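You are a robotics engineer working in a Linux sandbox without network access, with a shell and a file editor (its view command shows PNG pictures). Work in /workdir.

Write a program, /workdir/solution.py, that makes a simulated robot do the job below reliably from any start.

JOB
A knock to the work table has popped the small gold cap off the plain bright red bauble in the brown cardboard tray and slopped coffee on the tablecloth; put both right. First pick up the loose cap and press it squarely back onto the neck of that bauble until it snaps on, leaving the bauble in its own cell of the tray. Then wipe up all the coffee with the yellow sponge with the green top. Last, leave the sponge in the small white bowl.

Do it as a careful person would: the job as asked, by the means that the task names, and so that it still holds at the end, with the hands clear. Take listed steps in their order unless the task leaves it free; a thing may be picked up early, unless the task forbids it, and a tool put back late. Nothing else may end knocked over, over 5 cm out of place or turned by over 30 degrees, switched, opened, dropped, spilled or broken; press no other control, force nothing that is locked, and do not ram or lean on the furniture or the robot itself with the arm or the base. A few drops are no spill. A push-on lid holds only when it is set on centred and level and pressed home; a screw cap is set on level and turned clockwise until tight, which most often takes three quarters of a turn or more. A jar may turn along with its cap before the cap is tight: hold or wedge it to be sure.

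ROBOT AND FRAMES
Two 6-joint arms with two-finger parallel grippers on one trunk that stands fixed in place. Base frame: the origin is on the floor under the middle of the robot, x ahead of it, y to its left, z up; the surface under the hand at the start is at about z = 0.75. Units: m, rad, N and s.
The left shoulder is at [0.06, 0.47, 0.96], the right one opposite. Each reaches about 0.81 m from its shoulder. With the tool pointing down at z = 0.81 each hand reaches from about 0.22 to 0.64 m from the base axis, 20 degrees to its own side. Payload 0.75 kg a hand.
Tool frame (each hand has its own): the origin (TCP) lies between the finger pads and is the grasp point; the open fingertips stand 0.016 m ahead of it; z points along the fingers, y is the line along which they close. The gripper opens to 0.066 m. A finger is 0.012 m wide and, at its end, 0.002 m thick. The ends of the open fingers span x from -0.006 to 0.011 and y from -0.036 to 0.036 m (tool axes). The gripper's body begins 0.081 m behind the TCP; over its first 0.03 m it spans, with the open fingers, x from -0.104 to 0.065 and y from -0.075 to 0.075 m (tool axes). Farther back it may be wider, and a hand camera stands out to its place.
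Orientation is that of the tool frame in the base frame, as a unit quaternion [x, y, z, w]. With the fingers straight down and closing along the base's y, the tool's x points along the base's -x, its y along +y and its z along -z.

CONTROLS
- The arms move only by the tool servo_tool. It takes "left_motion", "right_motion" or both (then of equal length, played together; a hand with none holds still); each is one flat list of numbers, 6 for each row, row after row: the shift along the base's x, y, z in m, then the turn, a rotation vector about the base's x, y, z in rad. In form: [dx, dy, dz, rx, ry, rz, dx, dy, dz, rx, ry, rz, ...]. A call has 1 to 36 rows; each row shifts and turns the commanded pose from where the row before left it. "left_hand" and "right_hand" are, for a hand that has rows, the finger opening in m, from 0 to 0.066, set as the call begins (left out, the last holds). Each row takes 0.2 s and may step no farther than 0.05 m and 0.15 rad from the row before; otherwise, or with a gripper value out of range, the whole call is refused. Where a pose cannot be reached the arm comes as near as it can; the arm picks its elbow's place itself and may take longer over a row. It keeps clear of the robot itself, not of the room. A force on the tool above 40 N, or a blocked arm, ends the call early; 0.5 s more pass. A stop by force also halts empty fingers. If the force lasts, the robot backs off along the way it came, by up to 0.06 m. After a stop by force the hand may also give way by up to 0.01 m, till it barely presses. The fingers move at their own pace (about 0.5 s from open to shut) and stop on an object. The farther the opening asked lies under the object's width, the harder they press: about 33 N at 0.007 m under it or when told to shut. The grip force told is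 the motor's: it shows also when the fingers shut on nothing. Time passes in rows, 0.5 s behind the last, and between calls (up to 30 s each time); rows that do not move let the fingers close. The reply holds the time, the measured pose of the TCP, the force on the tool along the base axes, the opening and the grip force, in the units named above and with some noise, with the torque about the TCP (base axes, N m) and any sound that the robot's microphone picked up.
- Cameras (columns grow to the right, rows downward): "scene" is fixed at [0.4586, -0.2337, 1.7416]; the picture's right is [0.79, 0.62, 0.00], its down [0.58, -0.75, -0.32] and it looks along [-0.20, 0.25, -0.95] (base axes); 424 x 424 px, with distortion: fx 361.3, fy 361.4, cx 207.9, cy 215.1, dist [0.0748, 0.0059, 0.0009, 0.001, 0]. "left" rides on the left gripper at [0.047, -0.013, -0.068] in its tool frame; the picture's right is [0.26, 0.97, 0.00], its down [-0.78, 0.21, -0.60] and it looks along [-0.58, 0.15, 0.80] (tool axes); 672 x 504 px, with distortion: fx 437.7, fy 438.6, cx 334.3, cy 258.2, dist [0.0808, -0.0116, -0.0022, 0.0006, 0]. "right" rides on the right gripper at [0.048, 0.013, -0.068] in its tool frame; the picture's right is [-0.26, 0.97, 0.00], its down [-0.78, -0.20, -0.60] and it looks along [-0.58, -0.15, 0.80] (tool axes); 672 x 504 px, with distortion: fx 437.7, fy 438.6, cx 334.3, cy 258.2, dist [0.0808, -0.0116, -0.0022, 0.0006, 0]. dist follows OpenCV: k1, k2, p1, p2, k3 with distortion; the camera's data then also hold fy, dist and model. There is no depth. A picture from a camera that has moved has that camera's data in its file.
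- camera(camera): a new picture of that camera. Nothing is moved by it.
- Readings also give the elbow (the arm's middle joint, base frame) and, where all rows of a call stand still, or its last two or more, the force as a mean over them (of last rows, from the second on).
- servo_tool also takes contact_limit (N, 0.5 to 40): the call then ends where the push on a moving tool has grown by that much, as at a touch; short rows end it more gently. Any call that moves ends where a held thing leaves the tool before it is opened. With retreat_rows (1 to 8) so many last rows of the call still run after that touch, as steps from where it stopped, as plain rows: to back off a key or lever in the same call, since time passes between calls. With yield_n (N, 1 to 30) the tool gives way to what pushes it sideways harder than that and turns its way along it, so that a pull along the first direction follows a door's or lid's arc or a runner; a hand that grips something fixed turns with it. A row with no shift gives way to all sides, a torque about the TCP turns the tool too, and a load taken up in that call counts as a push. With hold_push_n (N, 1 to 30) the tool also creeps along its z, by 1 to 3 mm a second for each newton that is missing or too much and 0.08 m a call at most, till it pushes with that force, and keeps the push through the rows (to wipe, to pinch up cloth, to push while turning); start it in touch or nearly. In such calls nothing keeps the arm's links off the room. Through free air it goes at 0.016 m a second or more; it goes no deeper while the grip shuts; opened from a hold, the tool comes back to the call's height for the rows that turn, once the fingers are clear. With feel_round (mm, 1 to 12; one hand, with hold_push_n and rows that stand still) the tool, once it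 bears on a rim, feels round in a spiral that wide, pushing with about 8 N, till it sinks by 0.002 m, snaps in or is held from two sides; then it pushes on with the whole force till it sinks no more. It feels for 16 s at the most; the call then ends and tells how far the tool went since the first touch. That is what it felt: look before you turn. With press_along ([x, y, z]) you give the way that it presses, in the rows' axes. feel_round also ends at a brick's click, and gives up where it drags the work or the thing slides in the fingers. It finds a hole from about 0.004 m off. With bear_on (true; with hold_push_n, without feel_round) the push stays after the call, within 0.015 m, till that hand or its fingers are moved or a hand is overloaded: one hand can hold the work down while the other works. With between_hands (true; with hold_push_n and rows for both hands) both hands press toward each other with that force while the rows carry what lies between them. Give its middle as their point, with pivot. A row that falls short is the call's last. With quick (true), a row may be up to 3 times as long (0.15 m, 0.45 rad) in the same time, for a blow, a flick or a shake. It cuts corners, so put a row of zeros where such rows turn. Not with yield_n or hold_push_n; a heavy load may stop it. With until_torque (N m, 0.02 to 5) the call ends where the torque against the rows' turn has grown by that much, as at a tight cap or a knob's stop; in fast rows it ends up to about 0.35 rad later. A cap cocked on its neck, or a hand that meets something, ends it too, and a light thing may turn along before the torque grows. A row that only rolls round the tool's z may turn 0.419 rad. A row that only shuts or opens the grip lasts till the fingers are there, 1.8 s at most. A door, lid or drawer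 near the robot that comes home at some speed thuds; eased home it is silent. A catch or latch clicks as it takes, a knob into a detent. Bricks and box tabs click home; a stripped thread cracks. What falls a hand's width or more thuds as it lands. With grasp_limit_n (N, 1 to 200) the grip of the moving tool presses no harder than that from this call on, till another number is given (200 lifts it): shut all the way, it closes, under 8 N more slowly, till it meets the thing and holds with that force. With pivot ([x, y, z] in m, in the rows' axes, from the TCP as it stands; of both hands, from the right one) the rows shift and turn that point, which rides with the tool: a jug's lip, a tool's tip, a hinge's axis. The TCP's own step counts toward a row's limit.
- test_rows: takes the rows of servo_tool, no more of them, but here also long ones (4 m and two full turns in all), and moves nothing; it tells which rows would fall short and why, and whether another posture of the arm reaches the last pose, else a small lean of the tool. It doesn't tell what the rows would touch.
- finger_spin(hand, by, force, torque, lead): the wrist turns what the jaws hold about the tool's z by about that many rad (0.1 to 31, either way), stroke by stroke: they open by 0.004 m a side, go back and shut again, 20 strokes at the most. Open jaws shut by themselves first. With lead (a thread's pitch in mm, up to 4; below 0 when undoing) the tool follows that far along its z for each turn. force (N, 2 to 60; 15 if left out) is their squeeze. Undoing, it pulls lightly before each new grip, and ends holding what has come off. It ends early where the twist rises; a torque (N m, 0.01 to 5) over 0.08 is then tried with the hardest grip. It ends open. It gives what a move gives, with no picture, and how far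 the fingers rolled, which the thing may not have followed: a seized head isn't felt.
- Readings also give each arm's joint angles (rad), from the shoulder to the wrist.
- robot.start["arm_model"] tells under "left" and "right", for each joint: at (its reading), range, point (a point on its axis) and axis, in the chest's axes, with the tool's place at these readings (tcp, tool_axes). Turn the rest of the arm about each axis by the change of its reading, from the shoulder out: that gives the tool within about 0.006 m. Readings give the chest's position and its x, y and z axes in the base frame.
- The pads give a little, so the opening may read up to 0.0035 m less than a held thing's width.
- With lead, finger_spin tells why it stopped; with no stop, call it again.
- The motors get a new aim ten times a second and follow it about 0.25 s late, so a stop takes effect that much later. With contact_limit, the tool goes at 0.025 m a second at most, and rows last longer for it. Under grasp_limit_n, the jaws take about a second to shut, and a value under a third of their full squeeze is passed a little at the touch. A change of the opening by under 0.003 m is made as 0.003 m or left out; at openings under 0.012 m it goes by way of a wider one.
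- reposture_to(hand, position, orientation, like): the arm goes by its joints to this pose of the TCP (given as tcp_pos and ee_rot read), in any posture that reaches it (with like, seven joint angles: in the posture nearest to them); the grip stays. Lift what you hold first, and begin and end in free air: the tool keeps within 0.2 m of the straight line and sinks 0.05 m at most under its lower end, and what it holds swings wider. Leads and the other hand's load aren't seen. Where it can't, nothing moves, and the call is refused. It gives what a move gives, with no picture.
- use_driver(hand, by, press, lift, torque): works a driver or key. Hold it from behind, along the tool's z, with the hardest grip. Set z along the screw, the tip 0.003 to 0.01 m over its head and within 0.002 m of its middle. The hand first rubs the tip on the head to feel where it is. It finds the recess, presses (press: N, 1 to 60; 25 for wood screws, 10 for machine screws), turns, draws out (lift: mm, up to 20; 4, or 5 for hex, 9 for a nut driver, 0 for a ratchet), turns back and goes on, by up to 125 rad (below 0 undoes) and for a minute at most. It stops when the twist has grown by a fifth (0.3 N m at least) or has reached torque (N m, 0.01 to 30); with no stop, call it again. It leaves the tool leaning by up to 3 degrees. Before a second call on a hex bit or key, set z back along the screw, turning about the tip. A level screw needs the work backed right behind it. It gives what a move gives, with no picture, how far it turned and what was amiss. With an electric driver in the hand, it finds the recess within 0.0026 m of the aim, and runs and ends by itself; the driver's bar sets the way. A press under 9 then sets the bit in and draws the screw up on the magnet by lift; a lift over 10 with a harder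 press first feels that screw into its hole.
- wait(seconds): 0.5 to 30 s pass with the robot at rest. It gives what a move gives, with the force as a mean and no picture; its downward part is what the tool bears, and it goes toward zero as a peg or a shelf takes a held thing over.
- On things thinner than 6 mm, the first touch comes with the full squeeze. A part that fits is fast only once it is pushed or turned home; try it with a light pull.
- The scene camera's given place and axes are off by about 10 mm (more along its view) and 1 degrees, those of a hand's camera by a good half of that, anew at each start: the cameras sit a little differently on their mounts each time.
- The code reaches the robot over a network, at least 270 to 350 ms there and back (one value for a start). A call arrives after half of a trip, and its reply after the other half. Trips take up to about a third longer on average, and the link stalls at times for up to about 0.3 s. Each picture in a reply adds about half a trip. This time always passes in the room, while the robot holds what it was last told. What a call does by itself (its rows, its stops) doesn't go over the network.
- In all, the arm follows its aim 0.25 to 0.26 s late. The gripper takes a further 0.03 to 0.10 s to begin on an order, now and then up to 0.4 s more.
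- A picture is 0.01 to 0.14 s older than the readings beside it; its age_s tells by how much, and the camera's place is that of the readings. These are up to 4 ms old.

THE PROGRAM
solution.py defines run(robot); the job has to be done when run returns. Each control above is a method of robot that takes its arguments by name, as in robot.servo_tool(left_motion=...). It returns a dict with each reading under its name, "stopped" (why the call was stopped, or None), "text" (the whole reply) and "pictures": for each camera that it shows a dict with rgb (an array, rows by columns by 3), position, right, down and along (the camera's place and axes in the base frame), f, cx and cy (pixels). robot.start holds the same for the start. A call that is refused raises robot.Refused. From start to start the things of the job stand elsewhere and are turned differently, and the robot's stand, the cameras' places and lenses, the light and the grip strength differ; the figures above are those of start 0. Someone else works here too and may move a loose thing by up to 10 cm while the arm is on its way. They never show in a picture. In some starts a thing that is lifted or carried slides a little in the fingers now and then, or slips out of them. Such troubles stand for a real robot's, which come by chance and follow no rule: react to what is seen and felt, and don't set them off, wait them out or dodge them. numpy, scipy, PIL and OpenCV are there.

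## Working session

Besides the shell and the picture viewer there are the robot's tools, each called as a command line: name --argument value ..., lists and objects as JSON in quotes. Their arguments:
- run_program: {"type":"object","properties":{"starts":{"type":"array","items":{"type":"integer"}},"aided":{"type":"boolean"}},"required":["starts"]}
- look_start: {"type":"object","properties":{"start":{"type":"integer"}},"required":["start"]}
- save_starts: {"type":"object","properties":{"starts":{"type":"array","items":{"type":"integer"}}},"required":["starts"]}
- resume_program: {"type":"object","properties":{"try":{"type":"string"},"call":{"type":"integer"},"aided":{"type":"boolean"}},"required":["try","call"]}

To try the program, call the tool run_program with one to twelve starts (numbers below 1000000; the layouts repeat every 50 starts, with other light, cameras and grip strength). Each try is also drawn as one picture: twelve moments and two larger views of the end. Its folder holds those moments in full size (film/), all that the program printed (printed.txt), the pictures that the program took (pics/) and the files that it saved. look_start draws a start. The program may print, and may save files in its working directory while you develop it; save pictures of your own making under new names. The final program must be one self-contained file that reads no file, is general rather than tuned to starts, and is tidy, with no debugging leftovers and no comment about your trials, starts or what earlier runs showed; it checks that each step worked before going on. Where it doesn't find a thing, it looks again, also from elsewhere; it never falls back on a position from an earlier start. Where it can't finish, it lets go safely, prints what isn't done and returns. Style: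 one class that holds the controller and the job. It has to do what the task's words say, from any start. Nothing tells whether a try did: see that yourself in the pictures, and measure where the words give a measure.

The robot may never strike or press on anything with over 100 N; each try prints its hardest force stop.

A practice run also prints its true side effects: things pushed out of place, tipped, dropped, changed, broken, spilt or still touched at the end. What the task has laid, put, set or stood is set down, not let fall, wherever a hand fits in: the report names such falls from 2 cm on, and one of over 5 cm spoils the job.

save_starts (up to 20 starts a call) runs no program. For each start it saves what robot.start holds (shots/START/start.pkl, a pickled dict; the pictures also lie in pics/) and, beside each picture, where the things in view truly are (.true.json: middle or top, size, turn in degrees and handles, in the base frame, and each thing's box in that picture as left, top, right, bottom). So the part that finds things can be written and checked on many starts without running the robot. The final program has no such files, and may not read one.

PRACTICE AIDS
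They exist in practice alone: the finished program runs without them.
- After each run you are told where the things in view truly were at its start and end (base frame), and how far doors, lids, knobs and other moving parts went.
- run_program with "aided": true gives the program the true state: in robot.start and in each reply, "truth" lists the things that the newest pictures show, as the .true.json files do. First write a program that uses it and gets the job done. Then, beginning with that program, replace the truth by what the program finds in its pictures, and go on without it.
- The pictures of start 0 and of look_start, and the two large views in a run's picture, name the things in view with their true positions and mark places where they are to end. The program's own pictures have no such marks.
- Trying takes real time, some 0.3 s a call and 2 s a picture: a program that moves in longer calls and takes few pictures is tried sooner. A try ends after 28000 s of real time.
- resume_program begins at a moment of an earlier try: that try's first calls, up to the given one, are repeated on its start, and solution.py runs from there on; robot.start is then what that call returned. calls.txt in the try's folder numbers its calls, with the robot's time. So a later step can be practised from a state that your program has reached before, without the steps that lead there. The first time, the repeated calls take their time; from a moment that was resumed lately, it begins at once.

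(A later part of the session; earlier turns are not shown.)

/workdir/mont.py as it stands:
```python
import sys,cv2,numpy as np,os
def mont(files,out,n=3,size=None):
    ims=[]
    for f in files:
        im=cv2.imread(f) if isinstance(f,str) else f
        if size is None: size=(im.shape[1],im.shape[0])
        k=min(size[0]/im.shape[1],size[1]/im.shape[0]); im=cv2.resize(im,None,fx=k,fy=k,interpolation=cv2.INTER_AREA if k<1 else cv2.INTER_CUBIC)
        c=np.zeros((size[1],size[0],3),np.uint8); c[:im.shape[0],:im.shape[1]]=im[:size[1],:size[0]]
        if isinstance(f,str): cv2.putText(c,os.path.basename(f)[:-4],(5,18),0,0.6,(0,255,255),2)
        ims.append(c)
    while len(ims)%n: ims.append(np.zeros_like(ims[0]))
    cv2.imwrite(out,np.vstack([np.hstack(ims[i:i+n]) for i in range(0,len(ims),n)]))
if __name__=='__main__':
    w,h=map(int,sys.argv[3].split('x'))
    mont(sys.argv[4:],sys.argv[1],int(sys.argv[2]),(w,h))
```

View /workdir/tmp/end130.png

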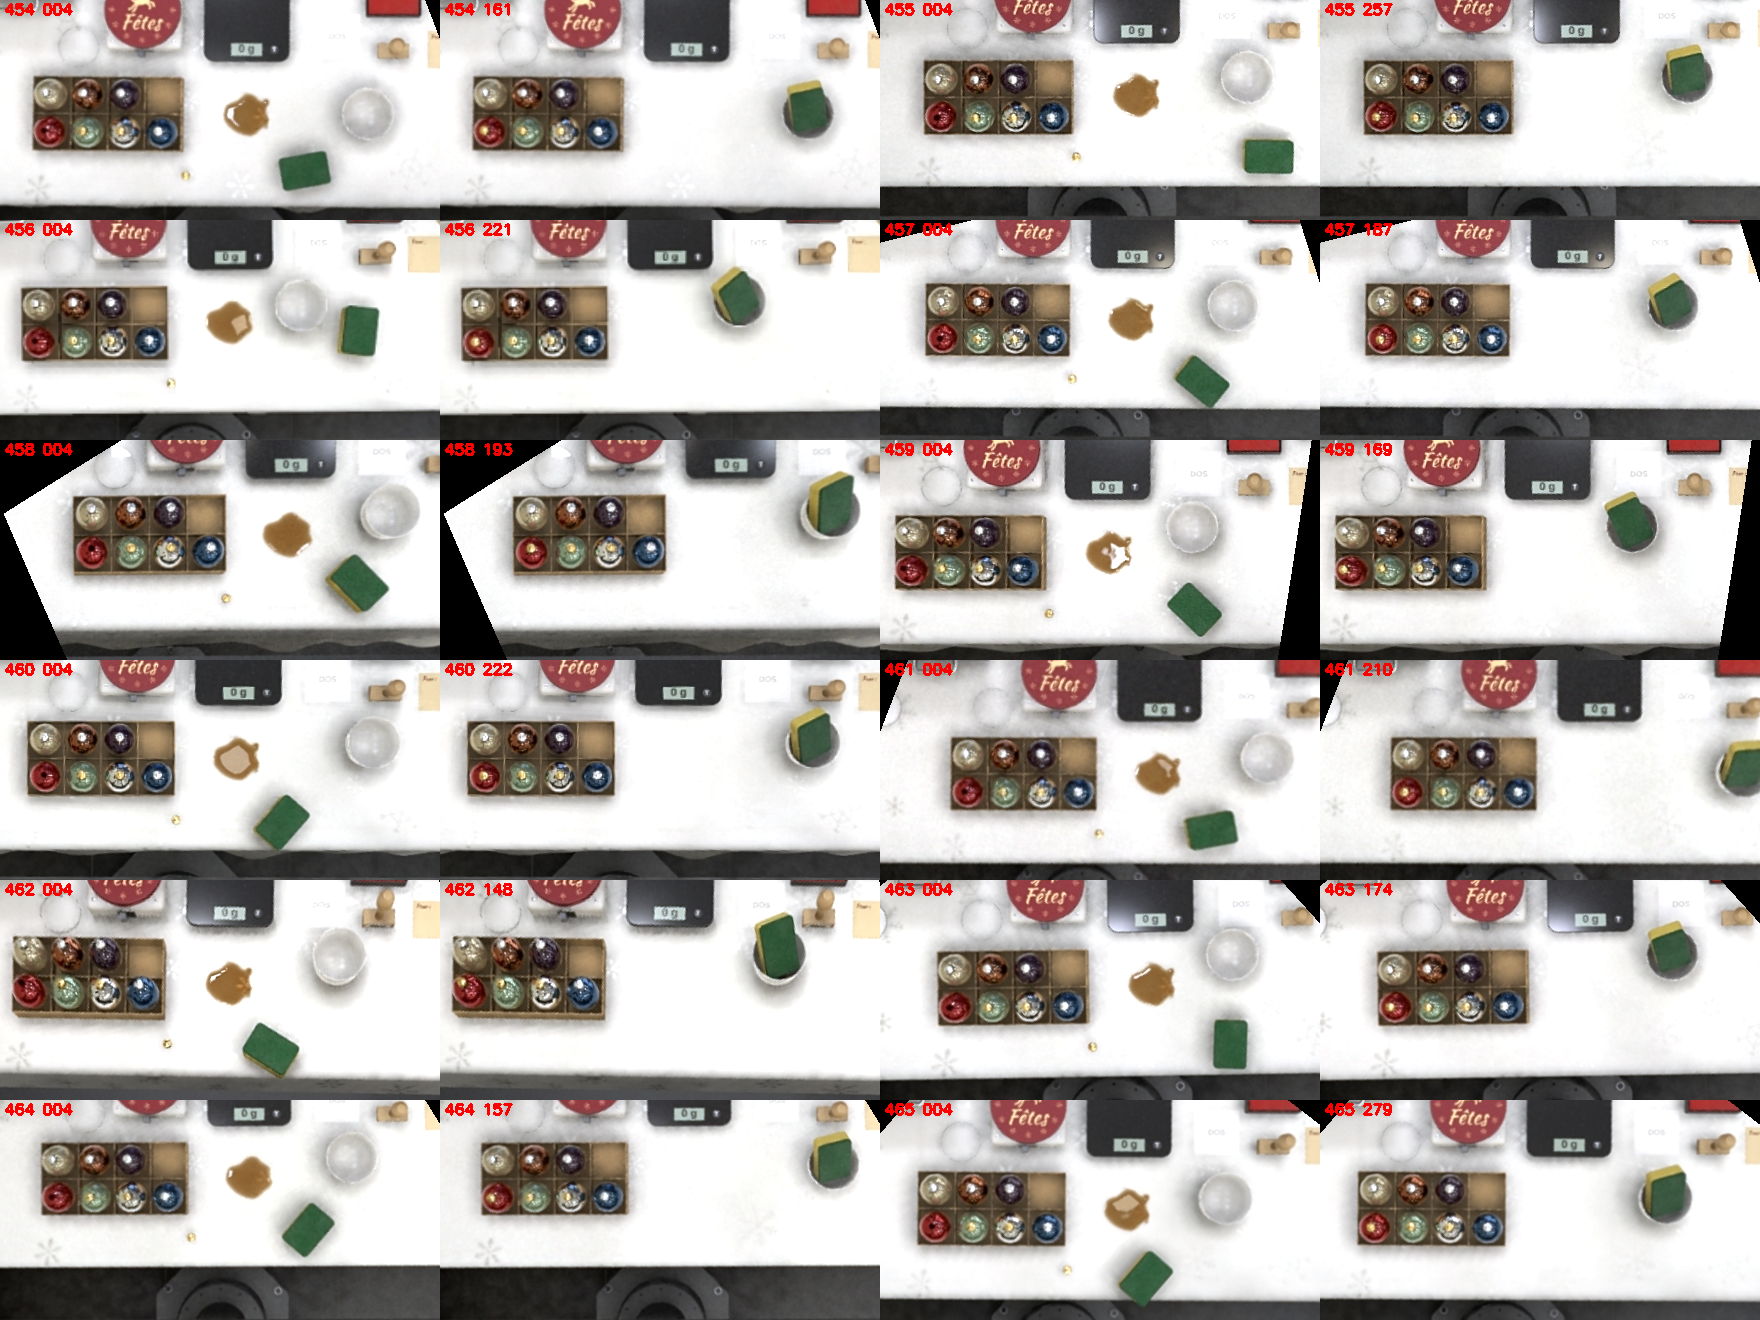

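View /workdir/tmp/cap130.png

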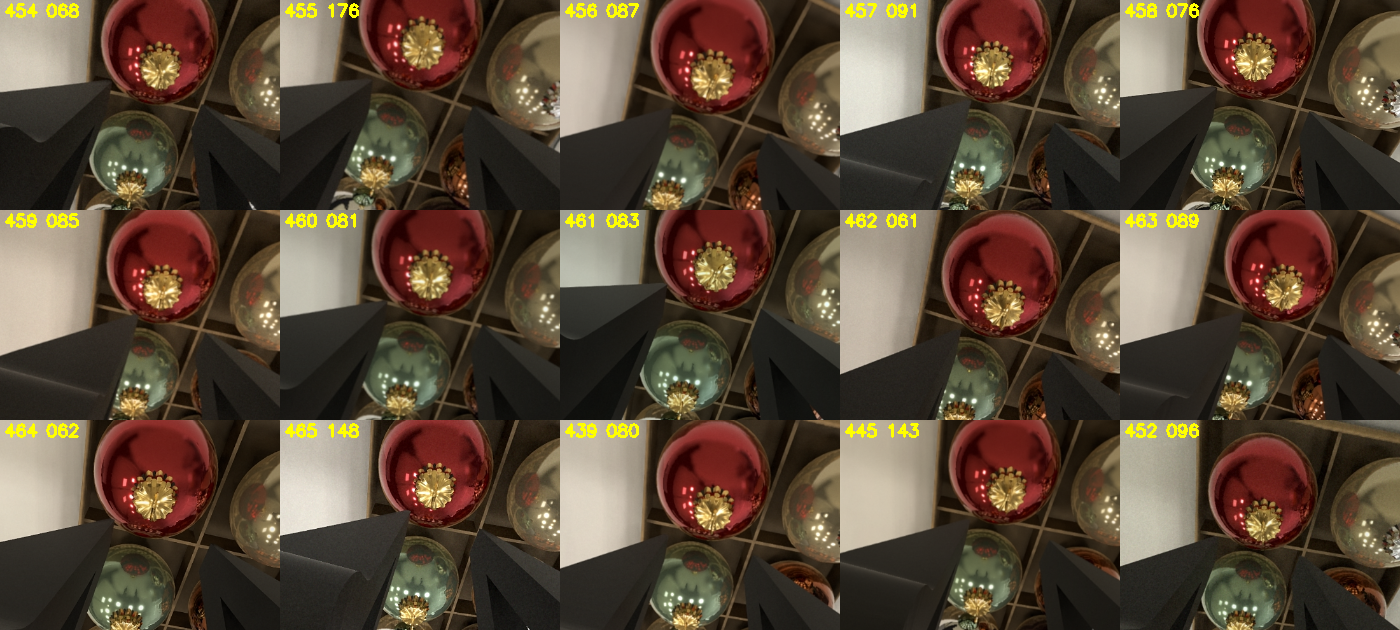

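View /workdir/tmp/seq130.png

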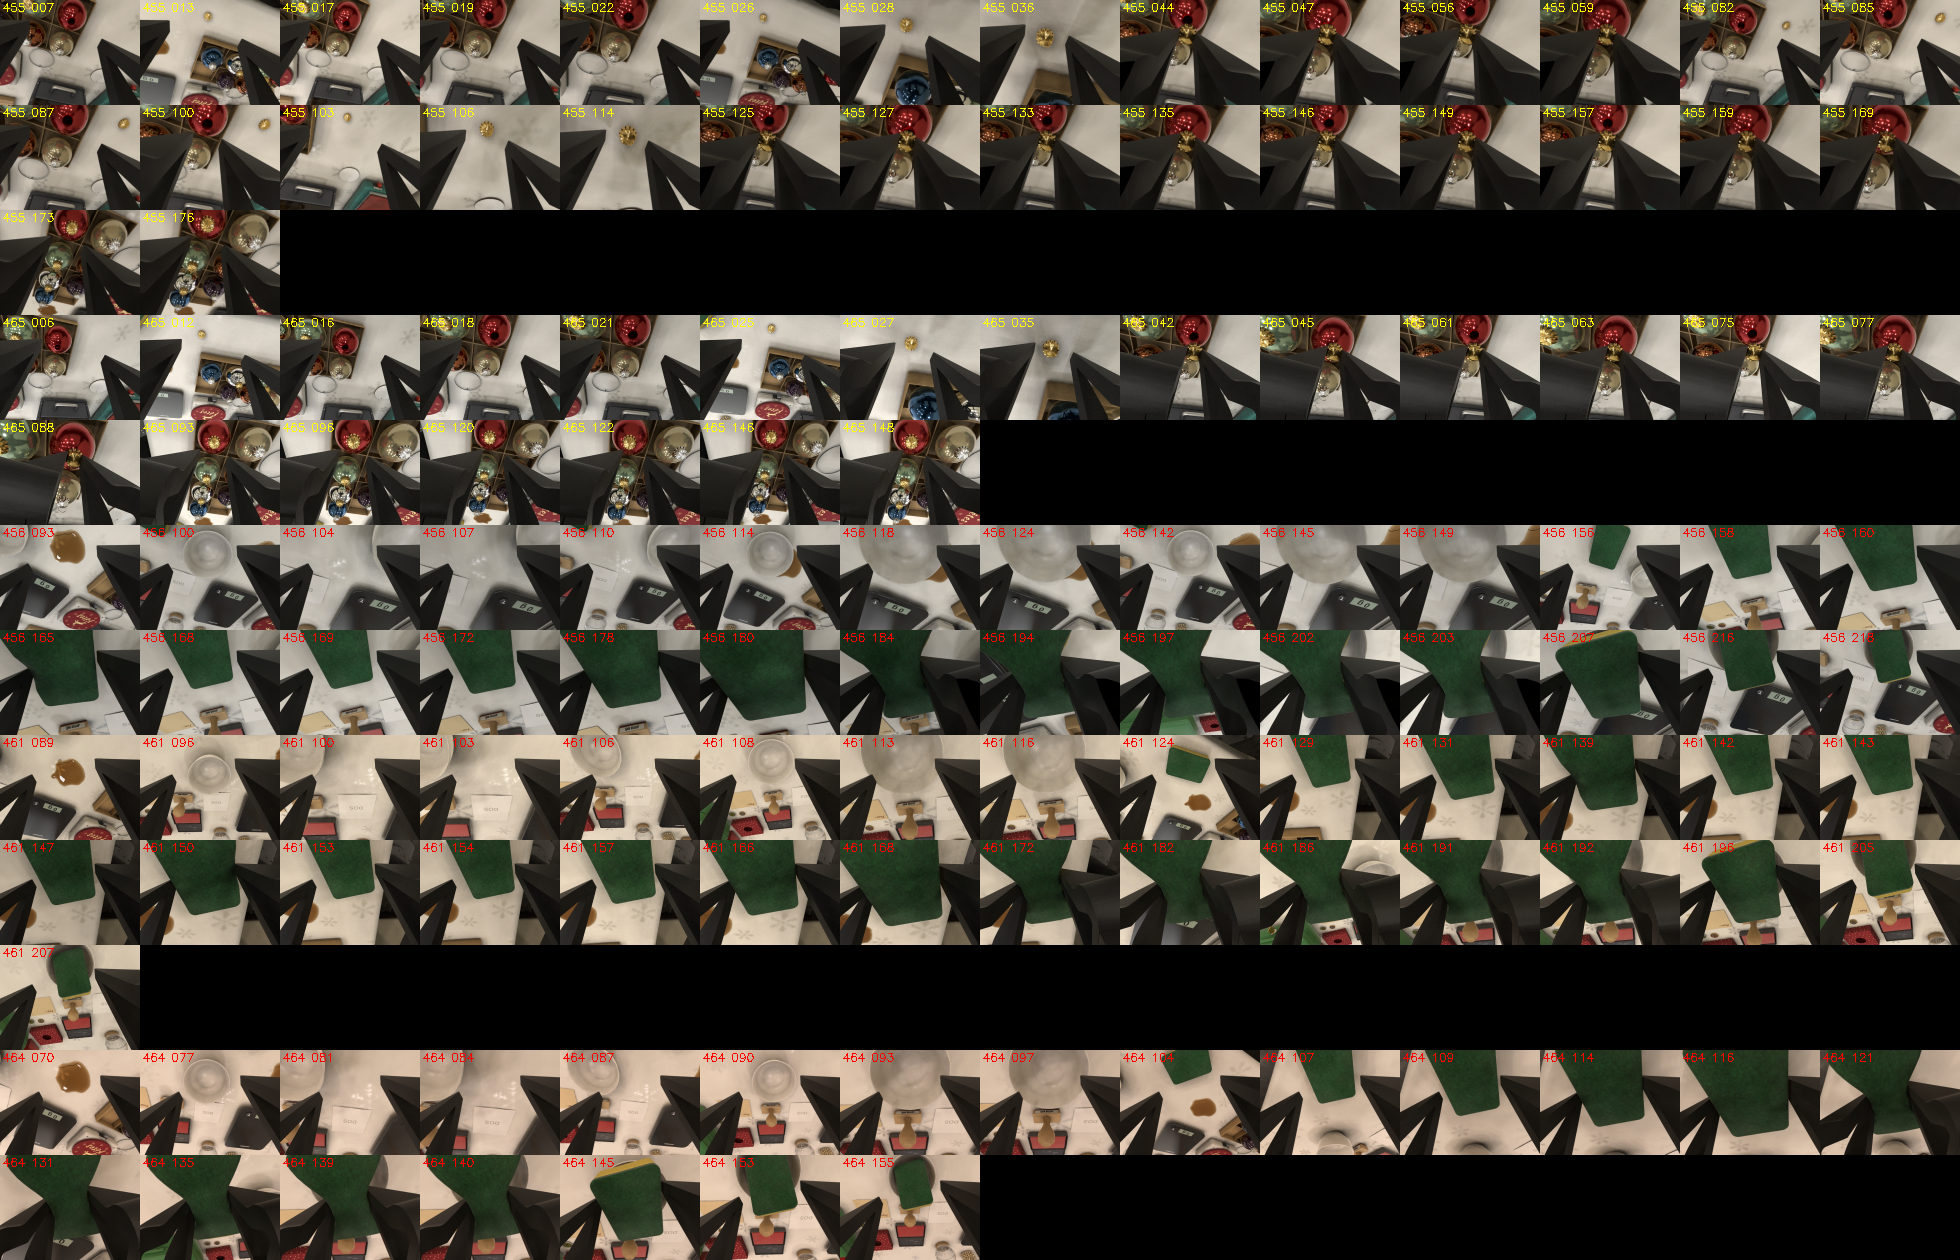

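```bash
cd /workdir && python - <<'E'
import glob,cv2,os,numpy as np
from mont import mont
ims=[]
for r,s,c in ((130,458,'right'),(130,460,'right'),(130,465,'right'),(130,457,'right'),(129,445,'left')):
    d=f'runs/{r}_start{s}'
    for f in sorted(glob.glob(d+f'/pics/*_{c}.png'))[1:]:
        im=cv2.resize(cv2.imread(f),(140,105),interpolation=cv2.INTER_AREA); cv2.putText(im,f'{s} '+os.path.basename(f)[:3],(2,11),0,.38,(0,255,255) if c=='left' else (0,0,255),1); ims.append(im)
    while len(ims)%12: ims.append(np.zeros((105,140,3),np.uint8))
mont(ims,'tmp/seq130.png',12,(140,105))
E
cmp solution.py final_v11.py && cmp solution.py runs/130_start465/solution.py && echo "delivered file = tested file"; grep -n -E "^(import|from|class|def) " solution.py; grep -n -E "open\(|truth|pickle|print\(" solution.py; grep -n "#" solution.py
```

```text
delivered file = tested file
2:from itertools import chain, cycle, product
3:from types import SimpleNamespace
5:import cv2
6:import numpy as np
7:from scipy.ndimage import binary_closing, binary_fill_holes, gaussian_filter, map_coordinates
8:from scipy.optimize import least_squares
9:from scipy.spatial import cKDTree
10:from scipy.spatial.transform import Rotation
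60:class Job:
1718:def run(robot):
88:        print("Not done: " + "; ".join(undone) if undone else "Done: cap on, coffee wiped up, sponge in the bowl.")
20:# The fingers in the tool frame; y counts outward from a pad's face.
112:    # ------------------------------------------------------------ geometry
200:    # ------------------------------------------------------------- the arms
403:    # --------------------------------------------------------- calibration
533:    # -------------------------------------------------- finders, from above
689:    # ------------------------------------------------------ close-up finders
973:    # ------------------------------------------------------------ searching
1073:    # -------------------------------------------------------------- the cap
1380:    # ----------------------------------------------- the coffee and the sponge
1583:    # ------------------------------------------------------------- the bowl
```

View /workdir/tmp/seq130.png

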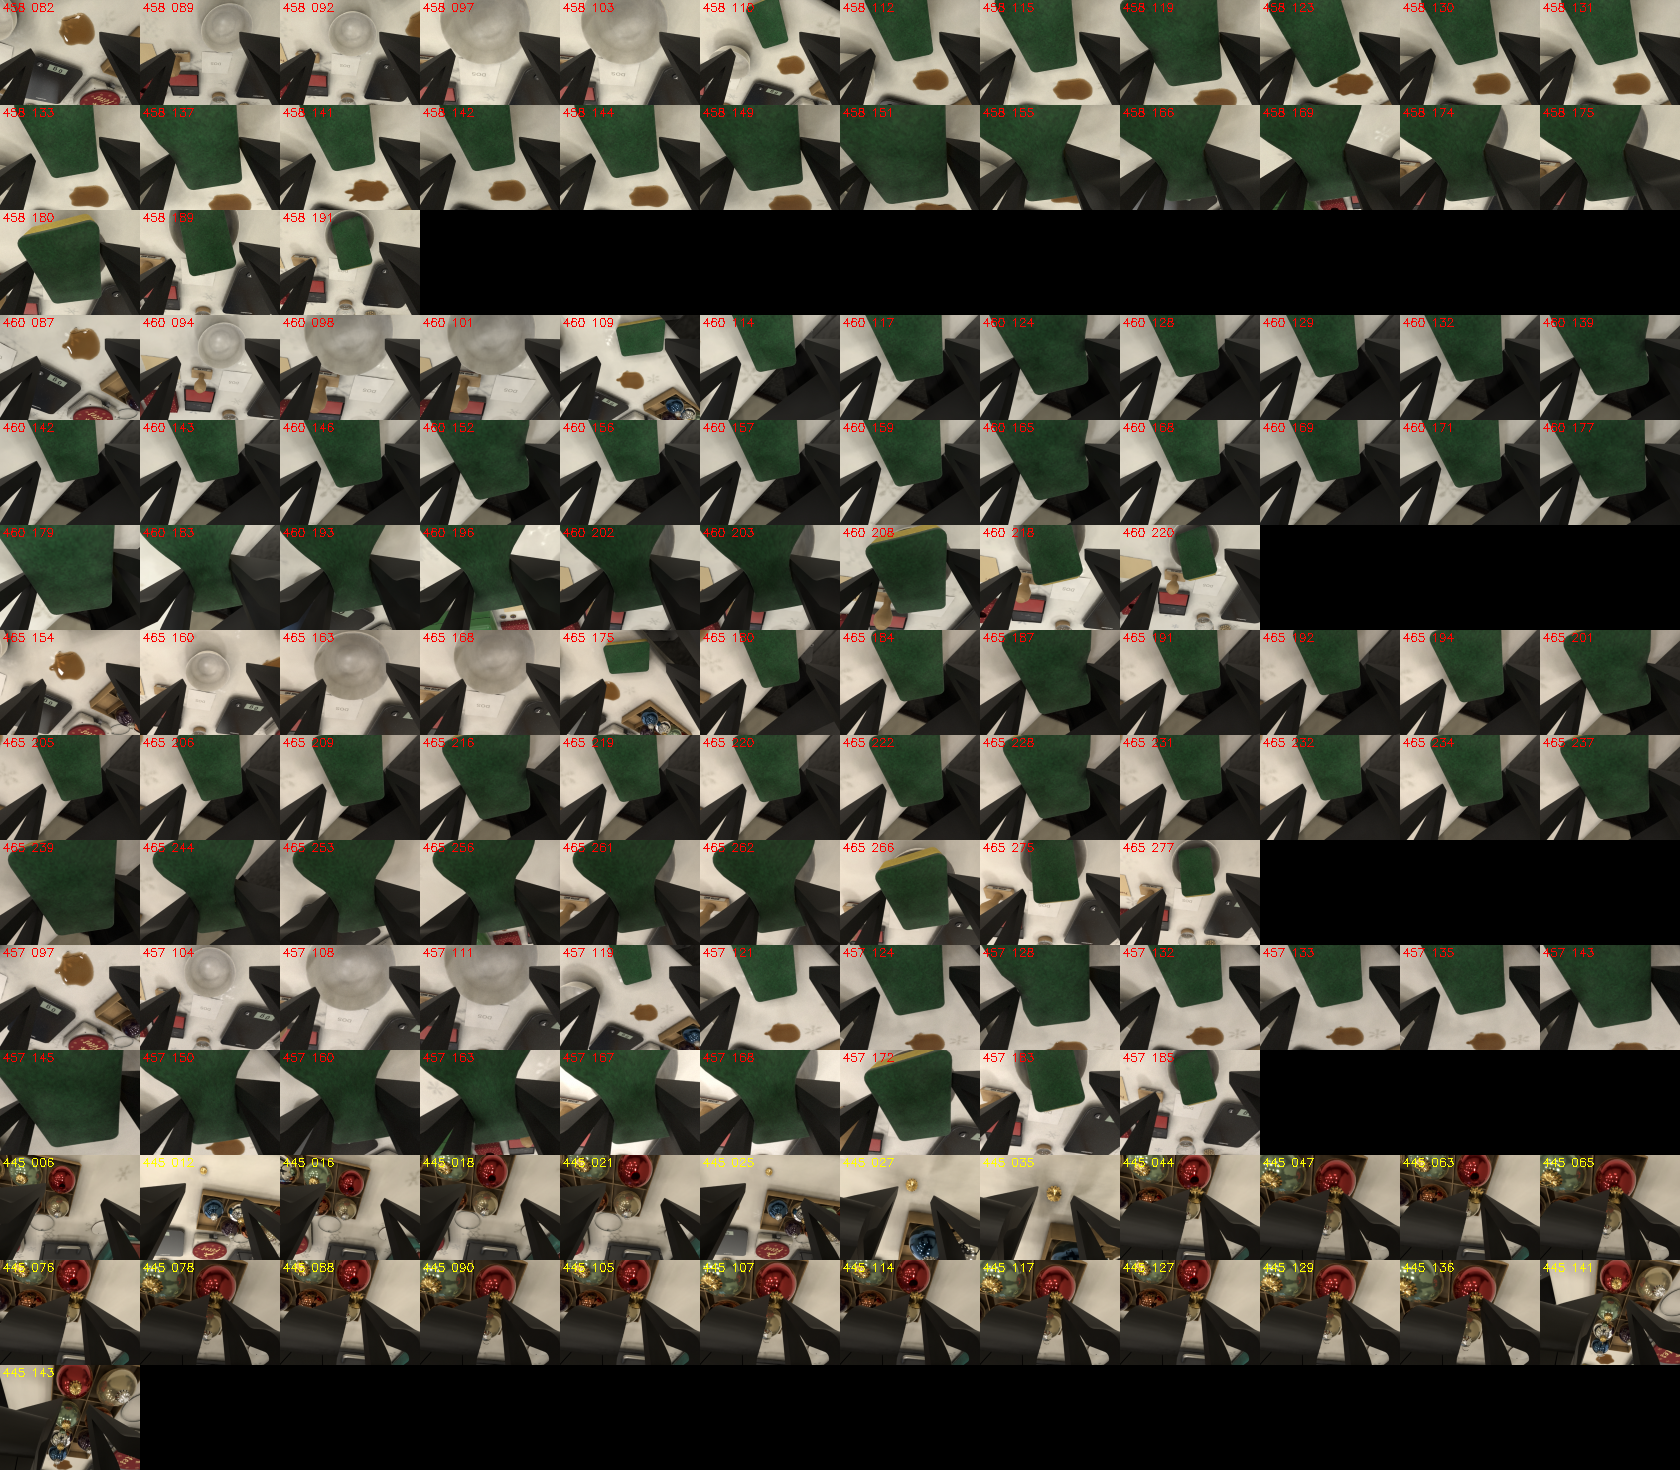

